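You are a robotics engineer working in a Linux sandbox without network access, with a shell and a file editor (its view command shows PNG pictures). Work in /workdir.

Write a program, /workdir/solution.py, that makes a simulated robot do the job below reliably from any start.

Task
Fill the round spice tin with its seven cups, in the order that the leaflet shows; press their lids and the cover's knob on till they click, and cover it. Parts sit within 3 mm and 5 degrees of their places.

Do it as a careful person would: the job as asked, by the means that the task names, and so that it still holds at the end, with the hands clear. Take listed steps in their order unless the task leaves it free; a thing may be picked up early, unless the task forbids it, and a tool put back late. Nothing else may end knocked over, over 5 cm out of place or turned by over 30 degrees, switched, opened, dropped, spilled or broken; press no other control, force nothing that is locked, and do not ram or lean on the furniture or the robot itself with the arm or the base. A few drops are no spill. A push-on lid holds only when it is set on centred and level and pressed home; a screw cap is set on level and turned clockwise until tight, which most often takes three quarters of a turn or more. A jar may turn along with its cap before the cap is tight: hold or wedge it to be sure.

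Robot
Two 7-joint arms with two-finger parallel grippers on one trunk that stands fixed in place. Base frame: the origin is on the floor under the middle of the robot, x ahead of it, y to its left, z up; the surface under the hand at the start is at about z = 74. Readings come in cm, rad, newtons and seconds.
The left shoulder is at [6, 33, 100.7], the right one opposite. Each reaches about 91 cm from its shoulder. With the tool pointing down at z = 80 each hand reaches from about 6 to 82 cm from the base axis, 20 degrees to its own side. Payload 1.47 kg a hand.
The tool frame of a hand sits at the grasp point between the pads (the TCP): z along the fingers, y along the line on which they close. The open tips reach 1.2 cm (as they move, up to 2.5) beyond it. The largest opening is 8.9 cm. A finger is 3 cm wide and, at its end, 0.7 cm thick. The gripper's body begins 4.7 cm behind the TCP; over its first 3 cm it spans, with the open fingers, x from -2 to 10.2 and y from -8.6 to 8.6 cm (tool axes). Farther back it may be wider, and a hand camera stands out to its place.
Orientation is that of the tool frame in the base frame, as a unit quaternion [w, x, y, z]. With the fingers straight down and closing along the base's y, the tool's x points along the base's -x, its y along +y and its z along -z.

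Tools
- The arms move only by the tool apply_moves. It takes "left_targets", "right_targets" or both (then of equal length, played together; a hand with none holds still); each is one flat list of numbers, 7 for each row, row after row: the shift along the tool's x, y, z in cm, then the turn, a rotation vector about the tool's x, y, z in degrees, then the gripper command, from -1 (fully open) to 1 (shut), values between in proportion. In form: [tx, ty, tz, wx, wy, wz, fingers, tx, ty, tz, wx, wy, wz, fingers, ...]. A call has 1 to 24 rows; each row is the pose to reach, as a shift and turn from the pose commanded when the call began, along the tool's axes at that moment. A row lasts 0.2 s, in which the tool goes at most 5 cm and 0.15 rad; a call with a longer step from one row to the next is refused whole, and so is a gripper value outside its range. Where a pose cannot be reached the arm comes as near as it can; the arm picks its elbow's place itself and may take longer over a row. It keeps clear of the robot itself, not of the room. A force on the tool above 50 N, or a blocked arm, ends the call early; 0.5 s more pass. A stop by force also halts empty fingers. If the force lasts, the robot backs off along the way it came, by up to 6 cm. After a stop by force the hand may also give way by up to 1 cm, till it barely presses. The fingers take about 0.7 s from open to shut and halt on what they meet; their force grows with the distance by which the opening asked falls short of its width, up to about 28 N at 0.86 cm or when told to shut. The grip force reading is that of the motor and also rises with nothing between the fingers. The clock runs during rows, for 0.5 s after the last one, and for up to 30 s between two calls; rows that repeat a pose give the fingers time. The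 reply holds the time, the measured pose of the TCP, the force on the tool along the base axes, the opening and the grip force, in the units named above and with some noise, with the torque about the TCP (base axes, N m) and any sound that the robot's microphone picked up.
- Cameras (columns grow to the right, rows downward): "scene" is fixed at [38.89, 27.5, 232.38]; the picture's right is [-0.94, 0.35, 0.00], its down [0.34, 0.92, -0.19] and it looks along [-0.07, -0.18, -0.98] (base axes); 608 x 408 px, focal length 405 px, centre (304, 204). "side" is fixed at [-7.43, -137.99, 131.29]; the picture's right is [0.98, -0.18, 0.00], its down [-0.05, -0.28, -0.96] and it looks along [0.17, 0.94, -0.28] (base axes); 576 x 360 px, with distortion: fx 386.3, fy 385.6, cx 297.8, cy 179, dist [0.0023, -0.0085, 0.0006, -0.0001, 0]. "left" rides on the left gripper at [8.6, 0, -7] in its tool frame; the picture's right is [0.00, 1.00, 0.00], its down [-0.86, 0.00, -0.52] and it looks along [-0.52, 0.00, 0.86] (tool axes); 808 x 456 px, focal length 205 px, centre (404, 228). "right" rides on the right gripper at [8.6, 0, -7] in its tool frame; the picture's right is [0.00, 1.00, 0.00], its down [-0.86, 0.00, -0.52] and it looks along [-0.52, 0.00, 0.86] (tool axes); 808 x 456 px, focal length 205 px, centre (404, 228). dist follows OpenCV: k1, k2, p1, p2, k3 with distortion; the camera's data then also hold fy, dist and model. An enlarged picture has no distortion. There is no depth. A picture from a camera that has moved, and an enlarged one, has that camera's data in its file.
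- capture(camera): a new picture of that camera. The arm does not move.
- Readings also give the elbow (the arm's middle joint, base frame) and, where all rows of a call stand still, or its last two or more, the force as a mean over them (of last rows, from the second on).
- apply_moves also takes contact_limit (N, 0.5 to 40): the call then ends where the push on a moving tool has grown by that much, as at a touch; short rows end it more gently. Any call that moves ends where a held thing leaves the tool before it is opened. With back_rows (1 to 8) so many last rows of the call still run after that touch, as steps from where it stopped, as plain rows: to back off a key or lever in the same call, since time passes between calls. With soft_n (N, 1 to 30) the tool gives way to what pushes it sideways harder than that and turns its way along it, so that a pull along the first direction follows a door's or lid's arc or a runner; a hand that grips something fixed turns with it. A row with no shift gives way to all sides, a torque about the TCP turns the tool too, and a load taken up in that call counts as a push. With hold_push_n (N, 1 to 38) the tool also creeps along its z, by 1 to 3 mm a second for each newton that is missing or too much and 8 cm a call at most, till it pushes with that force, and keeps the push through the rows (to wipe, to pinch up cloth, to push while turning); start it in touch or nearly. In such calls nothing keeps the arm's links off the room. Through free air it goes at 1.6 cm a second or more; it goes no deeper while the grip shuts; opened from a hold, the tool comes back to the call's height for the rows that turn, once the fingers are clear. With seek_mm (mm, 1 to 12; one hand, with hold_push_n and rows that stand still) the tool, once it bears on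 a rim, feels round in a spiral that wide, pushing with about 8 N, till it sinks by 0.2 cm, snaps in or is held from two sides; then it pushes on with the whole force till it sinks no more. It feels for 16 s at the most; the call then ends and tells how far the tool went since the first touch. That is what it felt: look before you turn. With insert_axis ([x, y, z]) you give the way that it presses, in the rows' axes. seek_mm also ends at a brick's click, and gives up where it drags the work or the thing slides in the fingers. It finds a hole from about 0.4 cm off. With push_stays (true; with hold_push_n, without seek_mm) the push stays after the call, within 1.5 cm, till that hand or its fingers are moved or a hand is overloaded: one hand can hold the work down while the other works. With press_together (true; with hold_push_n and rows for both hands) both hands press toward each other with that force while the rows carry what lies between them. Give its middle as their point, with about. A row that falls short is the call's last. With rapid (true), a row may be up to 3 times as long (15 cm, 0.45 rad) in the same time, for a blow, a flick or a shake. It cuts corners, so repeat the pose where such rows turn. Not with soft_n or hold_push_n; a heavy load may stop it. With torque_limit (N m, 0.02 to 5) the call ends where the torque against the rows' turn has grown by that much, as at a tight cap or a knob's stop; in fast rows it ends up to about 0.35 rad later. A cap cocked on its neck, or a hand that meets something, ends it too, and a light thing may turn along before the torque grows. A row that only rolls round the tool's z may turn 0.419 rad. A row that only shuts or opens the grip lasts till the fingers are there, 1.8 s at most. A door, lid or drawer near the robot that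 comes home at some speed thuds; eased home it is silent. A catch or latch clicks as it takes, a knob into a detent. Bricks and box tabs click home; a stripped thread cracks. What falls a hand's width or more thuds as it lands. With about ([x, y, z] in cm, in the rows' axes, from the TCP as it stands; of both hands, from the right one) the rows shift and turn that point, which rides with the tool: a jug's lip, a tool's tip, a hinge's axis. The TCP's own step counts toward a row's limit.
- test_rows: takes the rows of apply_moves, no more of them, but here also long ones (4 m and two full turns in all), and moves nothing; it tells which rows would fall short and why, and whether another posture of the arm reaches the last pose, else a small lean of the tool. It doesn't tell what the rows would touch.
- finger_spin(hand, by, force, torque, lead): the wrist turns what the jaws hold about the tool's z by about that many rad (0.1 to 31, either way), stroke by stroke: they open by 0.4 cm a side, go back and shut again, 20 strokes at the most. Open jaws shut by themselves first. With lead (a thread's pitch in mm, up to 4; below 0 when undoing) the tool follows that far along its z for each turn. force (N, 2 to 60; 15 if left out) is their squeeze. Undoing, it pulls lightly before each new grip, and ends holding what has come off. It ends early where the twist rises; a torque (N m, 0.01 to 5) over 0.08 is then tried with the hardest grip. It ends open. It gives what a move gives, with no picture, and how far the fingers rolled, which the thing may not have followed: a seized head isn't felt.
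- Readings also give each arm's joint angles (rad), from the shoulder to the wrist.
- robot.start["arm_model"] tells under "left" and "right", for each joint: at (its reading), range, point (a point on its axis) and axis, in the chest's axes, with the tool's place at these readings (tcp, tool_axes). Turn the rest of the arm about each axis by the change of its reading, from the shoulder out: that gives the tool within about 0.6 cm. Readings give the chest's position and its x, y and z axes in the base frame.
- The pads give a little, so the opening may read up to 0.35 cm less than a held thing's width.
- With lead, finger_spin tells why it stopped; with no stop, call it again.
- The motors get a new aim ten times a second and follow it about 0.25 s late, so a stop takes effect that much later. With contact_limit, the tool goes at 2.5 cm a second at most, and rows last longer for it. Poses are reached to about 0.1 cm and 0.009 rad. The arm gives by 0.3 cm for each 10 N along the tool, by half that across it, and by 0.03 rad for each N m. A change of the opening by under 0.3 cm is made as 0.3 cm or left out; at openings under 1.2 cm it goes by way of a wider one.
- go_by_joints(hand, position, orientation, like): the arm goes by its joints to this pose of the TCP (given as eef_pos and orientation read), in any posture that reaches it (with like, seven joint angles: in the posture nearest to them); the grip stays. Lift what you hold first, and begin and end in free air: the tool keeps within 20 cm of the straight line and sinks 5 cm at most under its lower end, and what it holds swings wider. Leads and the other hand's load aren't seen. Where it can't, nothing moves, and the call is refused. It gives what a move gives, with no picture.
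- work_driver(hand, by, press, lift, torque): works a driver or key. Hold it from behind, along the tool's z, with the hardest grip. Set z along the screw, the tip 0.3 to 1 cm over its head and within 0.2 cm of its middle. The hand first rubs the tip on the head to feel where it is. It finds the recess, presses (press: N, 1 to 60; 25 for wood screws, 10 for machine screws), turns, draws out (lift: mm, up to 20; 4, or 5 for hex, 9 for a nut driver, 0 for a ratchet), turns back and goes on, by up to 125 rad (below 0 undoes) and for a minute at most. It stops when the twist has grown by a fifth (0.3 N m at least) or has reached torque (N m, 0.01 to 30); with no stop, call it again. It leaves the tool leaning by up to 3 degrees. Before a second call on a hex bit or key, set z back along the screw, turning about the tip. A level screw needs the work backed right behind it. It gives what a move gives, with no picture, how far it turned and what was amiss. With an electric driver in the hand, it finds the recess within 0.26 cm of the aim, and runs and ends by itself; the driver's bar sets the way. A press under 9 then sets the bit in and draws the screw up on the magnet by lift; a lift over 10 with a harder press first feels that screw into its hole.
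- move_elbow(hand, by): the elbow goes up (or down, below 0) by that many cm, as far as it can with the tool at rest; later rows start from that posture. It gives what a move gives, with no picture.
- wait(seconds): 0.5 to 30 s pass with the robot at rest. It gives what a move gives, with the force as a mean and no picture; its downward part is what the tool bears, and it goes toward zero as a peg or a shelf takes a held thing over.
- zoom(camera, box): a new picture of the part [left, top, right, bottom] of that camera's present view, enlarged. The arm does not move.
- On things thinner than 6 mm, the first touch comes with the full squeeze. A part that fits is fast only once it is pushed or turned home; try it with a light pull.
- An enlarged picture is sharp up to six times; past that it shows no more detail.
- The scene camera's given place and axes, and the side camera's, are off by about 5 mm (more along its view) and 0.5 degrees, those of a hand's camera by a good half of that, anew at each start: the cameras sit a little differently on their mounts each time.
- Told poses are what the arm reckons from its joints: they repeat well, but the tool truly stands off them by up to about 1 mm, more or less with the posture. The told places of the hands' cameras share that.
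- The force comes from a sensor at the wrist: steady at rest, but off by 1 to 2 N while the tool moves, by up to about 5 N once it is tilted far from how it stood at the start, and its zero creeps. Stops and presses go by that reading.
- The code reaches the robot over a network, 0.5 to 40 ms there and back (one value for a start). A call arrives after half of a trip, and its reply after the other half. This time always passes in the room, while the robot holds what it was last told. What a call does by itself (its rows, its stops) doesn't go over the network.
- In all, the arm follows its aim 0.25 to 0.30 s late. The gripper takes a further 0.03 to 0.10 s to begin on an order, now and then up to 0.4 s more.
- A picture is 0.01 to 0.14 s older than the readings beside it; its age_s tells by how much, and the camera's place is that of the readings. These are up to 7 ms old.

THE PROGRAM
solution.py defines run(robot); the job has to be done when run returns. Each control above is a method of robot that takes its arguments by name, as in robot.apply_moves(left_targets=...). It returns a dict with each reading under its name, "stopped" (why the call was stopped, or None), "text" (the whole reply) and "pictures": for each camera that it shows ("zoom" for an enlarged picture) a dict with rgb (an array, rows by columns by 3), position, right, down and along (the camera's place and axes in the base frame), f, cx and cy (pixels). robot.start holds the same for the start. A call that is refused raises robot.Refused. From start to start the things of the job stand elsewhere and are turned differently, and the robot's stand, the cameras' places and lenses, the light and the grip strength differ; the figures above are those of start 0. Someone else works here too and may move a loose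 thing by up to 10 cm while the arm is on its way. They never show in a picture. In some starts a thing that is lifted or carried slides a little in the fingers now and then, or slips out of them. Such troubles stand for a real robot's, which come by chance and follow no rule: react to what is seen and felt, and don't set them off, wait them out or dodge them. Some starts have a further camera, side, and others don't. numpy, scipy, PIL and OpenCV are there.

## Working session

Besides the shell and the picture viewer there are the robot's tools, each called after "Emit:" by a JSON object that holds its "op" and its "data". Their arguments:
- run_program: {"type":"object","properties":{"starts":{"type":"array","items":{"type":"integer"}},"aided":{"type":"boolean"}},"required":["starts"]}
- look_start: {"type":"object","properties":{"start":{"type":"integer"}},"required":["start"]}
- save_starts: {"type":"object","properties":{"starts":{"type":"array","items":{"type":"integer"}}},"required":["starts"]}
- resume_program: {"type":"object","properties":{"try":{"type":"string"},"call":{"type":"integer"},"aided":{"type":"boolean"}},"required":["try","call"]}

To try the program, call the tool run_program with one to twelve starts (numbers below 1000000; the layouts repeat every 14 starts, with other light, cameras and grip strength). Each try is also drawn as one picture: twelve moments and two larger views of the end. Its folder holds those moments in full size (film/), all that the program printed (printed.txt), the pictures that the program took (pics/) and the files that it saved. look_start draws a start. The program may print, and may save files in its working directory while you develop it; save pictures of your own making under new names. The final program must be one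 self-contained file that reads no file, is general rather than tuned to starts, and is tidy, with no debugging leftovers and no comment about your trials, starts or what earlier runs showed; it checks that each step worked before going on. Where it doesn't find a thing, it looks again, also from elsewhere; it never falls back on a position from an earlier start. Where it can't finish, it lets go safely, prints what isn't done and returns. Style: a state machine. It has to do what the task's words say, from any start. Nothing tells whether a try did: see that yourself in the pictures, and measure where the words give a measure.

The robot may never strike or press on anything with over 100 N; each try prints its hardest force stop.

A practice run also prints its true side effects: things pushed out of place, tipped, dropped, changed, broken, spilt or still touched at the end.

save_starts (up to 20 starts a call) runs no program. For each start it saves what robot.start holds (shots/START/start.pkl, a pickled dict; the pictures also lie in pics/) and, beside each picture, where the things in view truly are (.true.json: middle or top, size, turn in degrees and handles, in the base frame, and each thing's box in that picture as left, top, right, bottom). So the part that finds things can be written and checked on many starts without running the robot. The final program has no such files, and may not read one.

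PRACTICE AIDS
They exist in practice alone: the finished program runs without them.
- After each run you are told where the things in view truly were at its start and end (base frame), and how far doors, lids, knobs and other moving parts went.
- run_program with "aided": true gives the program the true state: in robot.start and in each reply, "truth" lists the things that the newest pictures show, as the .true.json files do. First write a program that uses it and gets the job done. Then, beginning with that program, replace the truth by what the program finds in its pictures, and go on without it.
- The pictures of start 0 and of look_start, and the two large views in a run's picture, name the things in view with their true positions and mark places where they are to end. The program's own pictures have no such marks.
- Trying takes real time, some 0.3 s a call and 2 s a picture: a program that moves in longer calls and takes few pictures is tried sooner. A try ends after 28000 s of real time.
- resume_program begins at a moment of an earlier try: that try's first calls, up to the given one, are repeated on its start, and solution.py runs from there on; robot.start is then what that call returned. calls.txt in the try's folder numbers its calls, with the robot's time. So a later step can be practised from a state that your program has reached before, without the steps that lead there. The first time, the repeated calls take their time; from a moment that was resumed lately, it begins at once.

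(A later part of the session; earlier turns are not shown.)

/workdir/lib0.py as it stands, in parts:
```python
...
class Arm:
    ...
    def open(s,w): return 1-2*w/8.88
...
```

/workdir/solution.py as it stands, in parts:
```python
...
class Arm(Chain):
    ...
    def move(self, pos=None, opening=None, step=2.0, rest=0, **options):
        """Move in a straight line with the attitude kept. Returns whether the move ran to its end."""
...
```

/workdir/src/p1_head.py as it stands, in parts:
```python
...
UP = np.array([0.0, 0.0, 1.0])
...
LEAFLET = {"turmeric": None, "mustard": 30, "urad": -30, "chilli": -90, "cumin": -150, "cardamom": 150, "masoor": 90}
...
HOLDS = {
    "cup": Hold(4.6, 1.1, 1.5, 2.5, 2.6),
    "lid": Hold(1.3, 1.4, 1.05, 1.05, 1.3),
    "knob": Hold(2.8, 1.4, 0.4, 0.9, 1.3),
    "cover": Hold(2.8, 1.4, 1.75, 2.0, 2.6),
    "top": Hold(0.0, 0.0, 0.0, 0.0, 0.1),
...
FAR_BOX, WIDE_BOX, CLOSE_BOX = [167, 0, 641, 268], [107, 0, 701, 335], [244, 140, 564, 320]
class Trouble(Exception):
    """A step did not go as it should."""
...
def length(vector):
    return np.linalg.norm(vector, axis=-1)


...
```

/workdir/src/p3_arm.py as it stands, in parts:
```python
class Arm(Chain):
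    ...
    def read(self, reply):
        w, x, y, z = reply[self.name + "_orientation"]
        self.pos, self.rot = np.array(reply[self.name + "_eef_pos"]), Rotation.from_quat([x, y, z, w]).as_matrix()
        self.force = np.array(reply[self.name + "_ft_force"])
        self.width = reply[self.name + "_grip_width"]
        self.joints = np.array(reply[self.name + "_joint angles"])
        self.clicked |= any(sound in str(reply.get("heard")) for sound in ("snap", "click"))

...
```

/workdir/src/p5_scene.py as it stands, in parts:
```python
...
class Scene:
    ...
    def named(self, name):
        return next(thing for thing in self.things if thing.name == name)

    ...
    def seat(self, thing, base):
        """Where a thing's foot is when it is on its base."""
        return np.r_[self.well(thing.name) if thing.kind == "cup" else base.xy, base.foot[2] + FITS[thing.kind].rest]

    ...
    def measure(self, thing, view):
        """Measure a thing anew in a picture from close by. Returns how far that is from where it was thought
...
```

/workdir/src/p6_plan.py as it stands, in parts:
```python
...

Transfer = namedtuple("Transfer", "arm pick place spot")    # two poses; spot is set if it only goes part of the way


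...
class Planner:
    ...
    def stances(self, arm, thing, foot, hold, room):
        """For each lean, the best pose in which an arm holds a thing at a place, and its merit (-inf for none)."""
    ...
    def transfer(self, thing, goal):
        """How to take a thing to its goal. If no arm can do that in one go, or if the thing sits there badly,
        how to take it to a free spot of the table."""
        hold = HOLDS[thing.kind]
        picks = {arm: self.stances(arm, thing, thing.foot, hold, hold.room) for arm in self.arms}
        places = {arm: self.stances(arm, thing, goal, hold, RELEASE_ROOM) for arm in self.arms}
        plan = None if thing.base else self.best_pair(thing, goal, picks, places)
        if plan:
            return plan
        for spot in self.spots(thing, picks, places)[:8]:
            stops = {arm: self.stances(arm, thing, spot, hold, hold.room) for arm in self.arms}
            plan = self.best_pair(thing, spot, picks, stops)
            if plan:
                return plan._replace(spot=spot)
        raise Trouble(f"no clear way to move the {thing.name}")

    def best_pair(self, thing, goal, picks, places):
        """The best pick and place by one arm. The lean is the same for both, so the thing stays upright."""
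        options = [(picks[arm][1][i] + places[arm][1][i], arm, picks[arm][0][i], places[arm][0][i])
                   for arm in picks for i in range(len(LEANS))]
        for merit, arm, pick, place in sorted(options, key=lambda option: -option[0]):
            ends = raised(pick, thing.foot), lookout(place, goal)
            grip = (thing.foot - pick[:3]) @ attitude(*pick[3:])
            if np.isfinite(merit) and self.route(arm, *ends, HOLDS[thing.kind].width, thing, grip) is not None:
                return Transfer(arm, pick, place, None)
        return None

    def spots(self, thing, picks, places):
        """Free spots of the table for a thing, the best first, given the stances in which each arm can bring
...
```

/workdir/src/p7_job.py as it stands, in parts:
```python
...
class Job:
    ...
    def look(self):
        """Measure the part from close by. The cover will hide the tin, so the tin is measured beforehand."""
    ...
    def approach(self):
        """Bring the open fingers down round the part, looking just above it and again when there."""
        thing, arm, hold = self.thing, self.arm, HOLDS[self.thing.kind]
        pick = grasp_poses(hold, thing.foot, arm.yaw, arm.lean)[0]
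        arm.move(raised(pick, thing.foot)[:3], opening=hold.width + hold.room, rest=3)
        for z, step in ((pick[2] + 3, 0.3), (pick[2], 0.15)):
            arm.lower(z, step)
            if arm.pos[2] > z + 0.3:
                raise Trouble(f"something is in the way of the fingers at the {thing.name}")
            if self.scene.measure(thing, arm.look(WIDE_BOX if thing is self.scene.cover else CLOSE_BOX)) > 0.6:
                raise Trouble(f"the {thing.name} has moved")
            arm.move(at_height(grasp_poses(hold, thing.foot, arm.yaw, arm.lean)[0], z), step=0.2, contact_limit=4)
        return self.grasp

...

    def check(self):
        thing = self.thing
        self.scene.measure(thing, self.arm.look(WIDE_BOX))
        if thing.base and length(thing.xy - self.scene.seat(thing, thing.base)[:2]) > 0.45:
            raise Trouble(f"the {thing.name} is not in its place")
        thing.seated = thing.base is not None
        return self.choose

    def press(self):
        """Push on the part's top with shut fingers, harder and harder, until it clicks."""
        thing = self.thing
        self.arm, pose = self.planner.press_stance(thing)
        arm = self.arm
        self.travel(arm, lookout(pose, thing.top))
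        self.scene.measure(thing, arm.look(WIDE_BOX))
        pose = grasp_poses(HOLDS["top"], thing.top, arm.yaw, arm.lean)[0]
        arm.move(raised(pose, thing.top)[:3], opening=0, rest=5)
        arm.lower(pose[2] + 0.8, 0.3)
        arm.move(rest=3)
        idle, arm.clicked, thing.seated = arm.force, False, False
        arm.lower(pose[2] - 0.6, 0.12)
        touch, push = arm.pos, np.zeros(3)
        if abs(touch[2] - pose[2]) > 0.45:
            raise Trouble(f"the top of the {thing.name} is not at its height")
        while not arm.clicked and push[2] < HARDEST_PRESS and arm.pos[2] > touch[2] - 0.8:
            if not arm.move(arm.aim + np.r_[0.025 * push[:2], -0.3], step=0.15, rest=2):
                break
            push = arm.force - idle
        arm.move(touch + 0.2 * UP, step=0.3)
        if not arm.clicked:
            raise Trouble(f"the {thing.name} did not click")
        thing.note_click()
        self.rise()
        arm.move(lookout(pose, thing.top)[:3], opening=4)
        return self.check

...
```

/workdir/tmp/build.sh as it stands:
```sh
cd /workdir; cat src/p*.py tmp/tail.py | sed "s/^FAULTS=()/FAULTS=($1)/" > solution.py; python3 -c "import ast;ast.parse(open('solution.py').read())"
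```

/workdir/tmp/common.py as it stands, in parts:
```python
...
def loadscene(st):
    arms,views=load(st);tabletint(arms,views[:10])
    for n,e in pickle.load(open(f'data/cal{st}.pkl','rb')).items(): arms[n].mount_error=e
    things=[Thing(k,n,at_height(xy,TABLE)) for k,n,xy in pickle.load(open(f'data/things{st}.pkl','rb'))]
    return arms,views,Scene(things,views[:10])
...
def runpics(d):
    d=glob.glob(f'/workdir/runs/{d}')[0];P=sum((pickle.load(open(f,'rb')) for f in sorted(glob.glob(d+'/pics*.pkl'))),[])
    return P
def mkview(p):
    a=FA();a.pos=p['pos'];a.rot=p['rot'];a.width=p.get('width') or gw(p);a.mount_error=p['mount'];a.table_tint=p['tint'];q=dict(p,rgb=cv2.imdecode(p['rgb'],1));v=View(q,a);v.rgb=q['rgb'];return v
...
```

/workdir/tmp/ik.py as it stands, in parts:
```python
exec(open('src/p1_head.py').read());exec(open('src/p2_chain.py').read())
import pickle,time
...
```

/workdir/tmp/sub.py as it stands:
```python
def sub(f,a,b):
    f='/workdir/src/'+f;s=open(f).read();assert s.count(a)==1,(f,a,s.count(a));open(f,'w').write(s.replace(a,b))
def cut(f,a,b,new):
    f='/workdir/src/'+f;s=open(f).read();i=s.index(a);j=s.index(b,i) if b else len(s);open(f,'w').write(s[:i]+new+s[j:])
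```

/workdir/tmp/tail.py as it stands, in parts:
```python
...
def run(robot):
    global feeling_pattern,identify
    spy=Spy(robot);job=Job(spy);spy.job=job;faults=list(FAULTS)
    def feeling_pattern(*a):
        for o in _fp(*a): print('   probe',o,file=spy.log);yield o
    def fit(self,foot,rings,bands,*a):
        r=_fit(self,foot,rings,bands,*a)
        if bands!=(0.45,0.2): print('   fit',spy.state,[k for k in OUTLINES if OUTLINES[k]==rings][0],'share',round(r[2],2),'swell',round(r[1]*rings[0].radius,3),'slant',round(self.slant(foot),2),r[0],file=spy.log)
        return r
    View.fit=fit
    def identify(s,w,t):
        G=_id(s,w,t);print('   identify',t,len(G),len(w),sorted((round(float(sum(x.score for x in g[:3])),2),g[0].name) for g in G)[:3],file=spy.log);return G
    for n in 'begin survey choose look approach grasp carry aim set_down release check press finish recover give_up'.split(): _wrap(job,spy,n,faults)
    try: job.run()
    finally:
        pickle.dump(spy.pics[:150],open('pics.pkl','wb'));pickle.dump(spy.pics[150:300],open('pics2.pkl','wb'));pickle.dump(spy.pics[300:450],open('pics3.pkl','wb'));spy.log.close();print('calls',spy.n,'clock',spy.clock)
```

```bash
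cd /workdir; python3 - <<'EOF'
s=open('/workdir/tmp/common.py').read()
s=s.replace("    return P\n","    last={p['arm']:p for p in P}\n    for p in P: p['tint'],p['mount']=last[p['arm']]['tint'],last[p['arm']]['mount']\n    return P\n")
open('/workdir/tmp/common.py','w').write(s)
s=open('/workdir/tmp/tail.py').read()
s=s.replace("    finally:\n","    finally:\n        for p in spy.pics:\n            a=next(a for a in job.arms if a.name==p['arm']);p['tint'],p['mount']=a.table_tint,a.mount_error\n")
open('/workdir/tmp/tail.py','w').write(s)
EOF
(python3 tmp/f3.py '017_start3' 3 > /tmp/o1 &  python3 tmp/f3.py '017_start9' 3 > /tmp/o2; wait); cat /tmp/o1 /tmp/o2
```

```text
017_start3@5 14 mustard 2.3/0.0 turmeric 2.7/0.0 cardamom 2.8/0.0 tin 2.9/0.3 cover 2.8/0.0
017_start3@95 14 mustard 2.2/0.0 chilli 2.6/0.0 cardamom 2.8/0.0 tin 2.9/0.7 cover 2.8/0.0
017_start3@309 14 cover 2.8/0.0 tin 2.9/0.3 lid 2.9/0.0
   both 24 cover 2.8/0.0 tin 2.9/0.7 lid 3.0/0.0
017_start9@5 14 cumin 2.3/0.0 mustard 2.3/0.0 knob 3.0/1.5 tin 2.7/0.3 cover 2.6/0.0
017_start9@92 14 cumin 2.3/0.0 mustard 2.3/0.0 knob 3.0/1.5 tin 2.7/0.4 cover 2.7/0.0
017_start9@298 14 cover 2.7/0.0 tin 2.7/0.3 lid 2.8/0.0
   both 24 tin 2.7/0.6 cover 2.8/0.0 lid 2.9/0.0
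```

```bash
cd /workdir; sh tmp/build.sh '("check","masoor"),("check","lid"),("check","knob"),("check","cover"),("aim","cover"),("aim","lid"),("aim","knob")'
```

```text
(no output)
```

Emit:
{"op": "run_program", "data": {"starts": [3,9], "aided": true}}

```text
start 3: the program ran to its end; ended at 1357 s after 967 calls; force stops 0; side effects: none; picture: runs/018_start3/film.png
truly, at the start (base frame, cm): turmeric cup middle [78.1, -28.3, 76.0], turned -154.0 degrees; chilli powder cup middle [62.4, -8.1, 76.0], turned 109.0 degrees; urad dal cup middle [49.5, -20.4, 76.0], turned -18.0 degrees; mustard seed cup middle [38.1, 9.8, 76.0], turned -6.0 degrees; masoor dal cup middle [50.9, -27.7, 76.0], turned -88.0 degrees; cardamom cup middle [65.2, -28.2, 76.0], turned 77.0 degrees; cumin cup middle [37.1, -26.8, 76.0], turned -112.0 degrees; big steel cover middle [64.4, 30.3, 75.2], turned 90.0 degrees; window cup lid middle [49.2, 26.2, 75.0], turned 112.0 degrees; window cup lid middle [36.2, 22.8, 75.0], turned 180.0 degrees; window cup lid middle [32.3, 31.9, 75.0], turned -89.0 degrees; window cup lid middle [42.9, -8.3, 75.0], turned 150.0 degrees; window cup lid middle [51.6, -11.3, 75.0], turned -78.0 degrees; window cup lid middle [71.5, -8.8, 75.0], turned 66.0 degrees; window cup lid middle [68.8, -20.9, 75.0], turned -177.0 degrees; black cover knob middle [43.4, -34.6, 75.4], turned -126.0 degrees
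truly, at the end (base frame, cm): turmeric cup middle [58.4, 6.6, 76.4], turned -121.0 degrees; chilli powder cup middle [58.6, 0.5, 76.4], turned 44.0 degrees; urad dal cup middle [63.9, 3.3, 76.4], turned 68.0 degrees; mustard seed cup middle [63.8, 9.6, 76.4], turned 60.0 degrees; masoor dal cup middle [58.5, 12.7, 76.4], turned 2.0 degrees; cardamom cup middle [53.1, 9.7, 76.4], turned 17.0 degrees; cumin cup middle [53.0, 3.6, 76.4], turned -106.0 degrees; big steel cover middle [64.4, 30.3, 75.2], turned 90.0 degrees; window cup lid middle [49.2, 26.2, 75.0], turned 112.0 degrees; window cup lid middle [36.2, 22.8, 75.0], turned 180.0 degrees; window cup lid middle [32.3, 31.9, 75.0], turned -89.0 degrees; window cup lid middle [42.9, -8.3, 75.0], turned 150.0 degrees; window cup lid middle [51.6, -11.3, 75.0], turned -78.0 degrees; window cup lid middle [71.5, -8.8, 75.0], turned 66.0 degrees; window cup lid middle [68.8, -20.9, 75.0], turned -177.0 degrees; black cover knob middle [43.4, -34.6, 75.4], turned -126.0 degrees
[call 241] In check: injected.
[call 316] In choose: no clear way to move the masoor.
[call 388] In choose: no clear way to move the masoor.
[call 460] In choose: no clear way to move the masoor.
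[call 532] In choose: no clear way to move the masoor.
[call 604] In choose: no clear way to move the masoor.
[call 676] In choose: no clear way to move the masoor.
[call 748] In choose: no clear way to move the masoor.
[call 820] In choose: no clear way to move the masoor.
[call 892] In choose: no clear way to move the masoor.
Not done: masoor, lid, lid, lid, lid, lid, lid, lid, knob, cover.
calls 967 clock 1356.7

start 9: the program ran to its end; ended at 1338 s after 966 calls; force stops 0; side effects: none; picture: runs/018_start9/film.png
truly, at the start (base frame, cm): turmeric cup middle [39.7, 16.1, 76.0], turned 155.0 degrees; chilli powder cup middle [67.1, -1.1, 76.0], turned 98.0 degrees; urad dal cup middle [45.0, -10.4, 76.0], turned -31.0 degrees; mustard seed cup middle [44.2, -0.2, 76.0], turned -12.0 degrees; masoor dal cup middle [55.6, -18.6, 76.0], turned -90.0 degrees; cardamom cup middle [70.6, -22.1, 76.0], turned -82.0 degrees; cumin cup middle [35.0, -5.7, 76.0], turned 7.0 degrees; big steel cover middle [69.5, 42.6, 75.2], turned 86.0 degrees; window cup lid middle [47.8, 36.8, 75.0], turned 85.0 degrees; window cup lid middle [55.4, 52.1, 75.0], turned 3.0 degrees; window cup lid middle [40.0, 26.1, 75.0], turned -2.0 degrees; window cup lid middle [80.8, -19.7, 75.0], turned 179.0 degrees; window cup lid middle [55.9, -8.2, 75.0], turned -127.0 degrees; window cup lid middle [65.0, -9.1, 75.0], turned 58.0 degrees; window cup lid middle [75.1, -10.4, 75.0], turned 72.0 degrees; black cover knob middle [58.5, -0.2, 75.4], turned 82.0 degrees
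truly, at the end (base frame, cm): turmeric cup middle [61.4, 14.1, 76.4], turned 162.0 degrees; chilli powder cup middle [61.2, 7.8, 76.4], turned -160.0 degrees; urad dal cup middle [66.8, 10.8, 76.4], turned -24.0 degrees; mustard seed cup middle [66.9, 16.9, 76.4], turned 57.0 degrees; masoor dal cup middle [61.9, 20.2, 76.4], turned -134.0 degrees; cardamom cup middle [56.5, 17.4, 76.4], turned 33.0 degrees; cumin cup middle [55.9, 11.4, 76.4], turned -21.0 degrees; big steel cover middle [69.5, 42.6, 75.2], turned 86.0 degrees; window cup lid middle [47.8, 36.8, 75.0], turned 85.0 degrees; window cup lid middle [55.4, 52.1, 75.0], turned 3.0 degrees; window cup lid middle [40.0, 26.1, 75.0], turned -2.0 degrees; window cup lid middle [80.8, -19.7, 75.0], turned 179.0 degrees; window cup lid middle [55.9, -8.2, 75.0], turned -127.0 degrees; window cup lid middle [65.0, -9.1, 75.0], turned 58.0 degrees; window cup lid middle [75.1, -10.4, 75.0], turned 72.0 degrees; black cover knob middle [58.5, -0.2, 75.4], turned 82.0 degrees
[call 244] In check: injected.
[call 315] In choose: no clear way to move the masoor.
[call 387] In choose: no clear way to move the masoor.
[call 459] In choose: no clear way to move the masoor.
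[call 531] In choose: no clear way to move the masoor.
[call 603] In choose: no clear way to move the masoor.
[call 675] In choose: no clear way to move the masoor.
[call 747] In choose: no clear way to move the masoor.
[call 819] In choose: no clear way to move the masoor.
[call 891] In choose: no clear way to move the masoor.
Not done: masoor, lid, lid, lid, lid, lid, lid, lid, knob, cover.
calls 966 clock 1337.7
```

```bash
cd /workdir; cat > tmp/f4.py <<'EOF'
exec(open('tmp/common.py').read())
for st in (3,9):
    arms,views,sc=loadscene(st);pl=Planner(list(arms.values()));pl.scene=sc
    for n in LEAFLET:
        c=sc.named(n);c.base=sc.tin;c.foot=sc.seat(c,sc.tin)
    for room in (1.1,0.6):
        for a in pl.arms: print(st,room,a.name,pl.stances(a,c,c.foot,HOLDS['cup'],room)[1])
    picks={a:pl.stances(a,c,c.foot,HOLDS['cup'],1.1) for a in pl.arms}
    print(len(pl.spots(c,picks,picks)))
EOF
python3 tmp/f4.py
```

```text
3 1.1 left [-inf -inf -inf -inf -inf -inf -inf -inf -inf -inf -inf -inf -inf]
3 1.1 right [-inf -inf -inf -inf -inf -inf -inf -inf -inf -inf -inf -inf -inf]
3 0.6 left [-inf -inf -inf 0.43 0.57 0.92 0.85 0.71 -inf -inf -inf -inf -inf]
3 0.6 right [-inf -inf -inf -inf 0.34 0.99 0.73 -inf -inf -inf -inf -inf -inf]
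0
9 1.1 left [-inf -inf -inf -inf -inf -inf -inf -inf -inf -inf -inf -inf -inf]
9 1.1 right [-inf -inf -inf -inf -inf -inf -inf -inf -inf -inf -inf -inf -inf]
9 0.6 left [-inf -inf -inf 0.36 0.56 0.93 0.86 0.76 -inf -inf -inf -inf -inf]
9 0.6 right [-inf -inf -inf -inf -inf -inf -inf -inf -inf -inf -inf -inf -inf]
0
```

```bash
cd /workdir; cat > tmp/ed.py <<'EOF'
exec(open('/workdir/tmp/sub.py').read())
sub('p6_plan.py','''Transfer = namedtuple("Transfer", "arm pick place spot")    # two poses; spot is set if it only goes part of the way
''','''# The arm, its two poses, the room for its open fingers, and the spot of the table if the thing only goes there.
Transfer = namedtuple("Transfer", "arm pick place room spot")
''')
cut('p6_plan.py','''        picks = {arm: self.stances(arm, thing, thing.foot''','''        raise Trouble(f"no clear way to move''','''        places = {arm: self.stances(arm, thing, goal, hold, LEAST_ROOM) for arm in self.arms}
        for room in hold.room, LEAST_ROOM:
            picks = {arm: self.stances(arm, thing, thing.foot, hold, room) for arm in self.arms}
            pair = None if thing.base else self.best_pair(thing, goal, picks, places)
            if pair:
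                return Transfer(*pair, room, None)
            for spot in self.spots(thing, picks, places)[:8]:
                stops = {arm: self.stances(arm, thing, spot, hold, hold.room) for arm in self.arms}
                pair = self.best_pair(thing, spot, picks, stops)
                if pair:
                    return Transfer(*pair, room, spot)
''')
sub('p6_plan.py','return Transfer(arm, pick, place, None)','return arm, pick, place')
sub('p1_head.py','RELEASE_ROOM','LEAST_ROOM')
sub('p7_job.py','RELEASE_ROOM','LEAST_ROOM')
sub('p7_job.py','opening=hold.width + hold.room','opening=hold.width + self.plan.room')
cut('p7_job.py','''    def check(self):''','''    def press(self)''','''    def check(self):
        """See that the part is in its place; if it does not seem so, look again from higher up."""
        thing, arm = self.thing, self.arm
        try:
            self.scene.confirm(thing, arm.look(WIDE_BOX))
        except Trouble:
            arm.move(arm.aim + 3 * UP)
            self.scene.confirm(thing, arm.look(WIDE_BOX))
        return self.choose

''')
open('/workdir/src/p5_scene.py','a').write('''
    def confirm(self, thing, view):
        """Make sure from a picture that a thing sits where it was put."""
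        self.measure(thing, view)
        if thing.base and length(thing.xy - self.seat(thing, thing.base)[:2]) > 0.45:
            raise Trouble(f"the {thing.name} is not in its place")
        thing.seated = thing.base is not None
''')
EOF
python3 tmp/ed.py; sh tmp/build.sh '("check","masoor"),("check","lid"),("check","knob"),("check","cover"),("aim","cover"),("aim","lid"),("aim","knob")'; grep -c RELEASE_ROOM solution.py
```

```text
0
```

Emit:
{"op": "run_program", "data": {"starts": [3,9], "aided": true}}

```text
start 3: the program ran to its end; ended at 1964 s after 1355 calls; force stops 0; side effects: none; picture: runs/019_start3/film.png
truly, at the start (base frame, cm): turmeric cup middle [78.1, -28.3, 76.0], turned -154.0 degrees; chilli powder cup middle [62.4, -8.1, 76.0], turned 109.0 degrees; urad dal cup middle [49.5, -20.4, 76.0], turned -18.0 degrees; mustard seed cup middle [38.1, 9.8, 76.0], turned -6.0 degrees; masoor dal cup middle [50.9, -27.7, 76.0], turned -88.0 degrees; cardamom cup middle [65.2, -28.2, 76.0], turned 77.0 degrees; cumin cup middle [37.1, -26.8, 76.0], turned -112.0 degrees; big steel cover middle [64.4, 30.3, 75.2], turned 90.0 degrees; window cup lid middle [49.2, 26.2, 75.0], turned 112.0 degrees; window cup lid middle [36.2, 22.8, 75.0], turned 180.0 degrees; window cup lid middle [32.3, 31.9, 75.0], turned -89.0 degrees; window cup lid middle [42.9, -8.3, 75.0], turned 150.0 degrees; window cup lid middle [51.6, -11.3, 75.0], turned -78.0 degrees; window cup lid middle [71.5, -8.8, 75.0], turned 66.0 degrees; window cup lid middle [68.8, -20.9, 75.0], turned -177.0 degrees; black cover knob middle [43.4, -34.6, 75.4], turned -126.0 degrees
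truly, at the end (base frame, cm): turmeric cup middle [58.5, 6.7, 76.4], turned -120.0 degrees; chilli powder cup middle [58.6, 0.4, 76.4], turned 45.0 degrees; urad dal cup middle [63.9, 3.6, 76.4], turned 69.0 degrees; mustard seed cup middle [63.9, 9.6, 76.4], turned 56.0 degrees; masoor dal cup middle [58.6, 12.7, 76.4], turned 2.0 degrees; cardamom cup middle [53.2, 9.7, 76.4], turned 15.0 degrees; cumin cup middle [53.2, 3.7, 76.4], turned -106.0 degrees; big steel cover middle [58.5, 6.7, 80.8], turned 66.0 degrees; window cup lid middle [58.5, 6.7, 78.7], turned 94.0 degrees; window cup lid middle [53.2, 3.7, 78.7], turned 167.0 degrees; window cup lid middle [53.2, 9.7, 78.7], turned -113.0 degrees; window cup lid middle [58.6, 0.4, 78.7], turned 167.0 degrees; window cup lid middle [63.9, 3.6, 78.7], turned -61.0 degrees; window cup lid middle [63.9, 9.6, 78.7], turned 84.0 degrees; window cup lid middle [58.6, 12.7, 78.7], turned -142.0 degrees; black cover knob middle [58.5, 6.7, 82.3], turned -129.0 degrees
[call 238] In check: injected.
[call 370] In approach: the lid is not to be seen where it was.
[call 430] In aim: injected.
[call 502] In check: injected.
838 heard thud
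[call 838] In grasp: the right arm was stopped in row 5 (right hand): the held thing left the tool.
[call 993] In aim: injected.
[call 1068] In check: injected.
[call 1227] In aim: injected.
[call 1300] In check: injected.
The tin is filled and covered.
calls 1355 clock 1964.2

start 9: the program ran to its end; ended at 2004 s after 1380 calls; force stops 0; side effects: none; picture: runs/019_start9/film.png
truly, at the start (base frame, cm): turmeric cup middle [39.7, 16.1, 76.0], turned 155.0 degrees; chilli powder cup middle [67.1, -1.1, 76.0], turned 98.0 degrees; urad dal cup middle [45.0, -10.4, 76.0], turned -31.0 degrees; mustard seed cup middle [44.2, -0.2, 76.0], turned -12.0 degrees; masoor dal cup middle [55.6, -18.6, 76.0], turned -90.0 degrees; cardamom cup middle [70.6, -22.1, 76.0], turned -82.0 degrees; cumin cup middle [35.0, -5.7, 76.0], turned 7.0 degrees; big steel cover middle [69.5, 42.6, 75.2], turned 86.0 degrees; window cup lid middle [47.8, 36.8, 75.0], turned 85.0 degrees; window cup lid middle [55.4, 52.1, 75.0], turned 3.0 degrees; window cup lid middle [40.0, 26.1, 75.0], turned -2.0 degrees; window cup lid middle [80.8, -19.7, 75.0], turned 179.0 degrees; window cup lid middle [55.9, -8.2, 75.0], turned -127.0 degrees; window cup lid middle [65.0, -9.1, 75.0], turned 58.0 degrees; window cup lid middle [75.1, -10.4, 75.0], turned 72.0 degrees; black cover knob middle [58.5, -0.2, 75.4], turned 82.0 degrees
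truly, at the end (base frame, cm): turmeric cup middle [61.6, 14.3, 76.4], turned 162.0 degrees; chilli powder cup middle [61.3, 8.0, 76.4], turned 26.0 degrees; urad dal cup middle [66.9, 10.9, 76.4], turned -31.0 degrees; mustard seed cup middle [67.0, 16.9, 76.4], turned 57.0 degrees; masoor dal cup middle [61.8, 20.3, 76.4], turned -140.0 degrees; cardamom cup middle [56.4, 17.5, 76.4], turned -104.0 degrees; cumin cup middle [56.1, 11.3, 76.4], turned 79.0 degrees; big steel cover middle [61.6, 14.2, 80.8], turned 59.0 degrees; window cup lid middle [56.1, 11.3, 78.7], turned 56.0 degrees; window cup lid middle [61.8, 20.3, 78.7], turned 67.0 degrees; window cup lid middle [56.4, 17.5, 78.7], turned -8.0 degrees; window cup lid middle [67.0, 16.9, 78.7], turned -155.0 degrees; window cup lid middle [66.9, 10.9, 78.7], turned -106.0 degrees; window cup lid middle [61.6, 14.3, 78.7], turned 93.0 degrees; window cup lid middle [61.3, 8.0, 78.7], turned 111.0 degrees; black cover knob middle [61.6, 14.2, 82.3], turned 127.0 degrees
[call 128] In approach: the chilli is not to be seen where it was.
245 heard thud
[call 245] In carry: the right arm was stopped (right hand): the held thing left the tool.
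[call 346] In check: injected.
481 heard thud
[call 481] In carry: the left arm was stopped (left hand): the held thing left the tool.
[call 539] In aim: injected.
[call 614] In check: injected.
[call 1025] In aim: injected.
[call 1099] In check: injected.
[call 1257] In aim: injected.
[call 1330] In check: injected.
The tin is filled and covered.
calls 1380 clock 2004.5
```

```bash
cd /workdir; for f in runs/019_start9/log.txt runs/019_start3/log.txt; do echo "#### $f"; grep -B5 -A1 "!!.*left the tool" $f | cut -c1-170; awk '/!!.*left the tool/{f=1} f&&/== look/{print; f=0}' $f; done
```

```text
#### runs/019_start9/log.txt
== grasp cardamom [ 70.58 -22.17  74.  ]
243 364.5 apply r [70.37, -22.23, 78.82] f [0.0, -0.3, -0.5] tq [0.05, -0.01, 0.0] w 4.6 q    
244 366.1 apply r [70.3, -22.18, 88.35] f [-0.2, -0.5, -1.2] tq [0.07, -0.02, 0.0] w 4.6 q    
== carry cardamom [ 70.58 -22.17  74.  ]
245 368.1 go_by r [62.76, 7.38, 88.39] f [-3.5, 3.6, -3.3] tq [-0.37, -0.43, -0.03] w 0.0 q [-2.2 -1.   2.5  1.   0.5  1.3  0.7] stopped (right hand): the held thing left
!! the right arm was stopped (right hand): the held thing left the tool
== recover cardamom [ 70.58 -22.17  74.  ]
--
== grasp lid [65.18 -9.03 74.  ]
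479 713.1 apply l [64.96, -8.93, 77.74] f [0.7, -0.1, -0.2] tq [0.01, 0.1, -0.01] w 1.29 q    
480 714.6 apply l [64.94, -8.78, 87.19] f [0.4, 0.4, 0.1] tq [-0.06, 0.06, -0.01] w 1.29 q    
== carry lid [65.18 -9.03 74.  ]
481 716.0 go_by l [64.37, 0.04, 87.74] f [0.0, 1.0, 0.8] tq [-0.09, 0.01, 0.0] w 0.0 q [-2.1 -0.8  2.4  1.3  0.6  1.1 -0.3] stopped (left hand): the held thing left the t
!! the left arm was stopped (left hand): the held thing left the tool
== recover lid [65.18 -9.03 74.  ]
== look cardamom [65.53  2.85 74.  ]
== look lid [66.63 -2.73 74.  ]
#### runs/019_start3/log.txt
   fit approach lid share 0.92 swell -0.002 slant 0.83 [ 68.85 -20.79  74.  ]
836 1207.6 apply r [68.8, -20.81, 77.56] f [0.1, 0.1, 0.0] tq [-0.02, 0.02, -0.01] w 2.72 q    
== grasp lid [ 68.85 -20.79  74.  ]
837 1208.8 apply r [68.8, -20.81, 77.56] f [0.1, 0.2, -0.1] tq [-0.03, 0.02, -0.01] w 1.27 q    
838 1210.6 apply r [68.8, -20.78, 87.04] f [0.0, 0.4, 0.0] tq [-0.07, 0.01, -0.02] w 0.0 q  stopped in row 5 (right hand): the held thing left the tool; the commanded  th
!! the right arm was stopped in row 5 (right hand): the held thing left the tool
== recover lid [ 68.85 -20.79  74.  ]
== look lid [32.3  32.02 74.  ]
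```

```bash
cd /workdir; sh tmp/build.sh; rm -rf src_v19; cp -r src src_v19; grep -n "^FAULTS" solution.py
```

```text
1199:FAULTS=()
```

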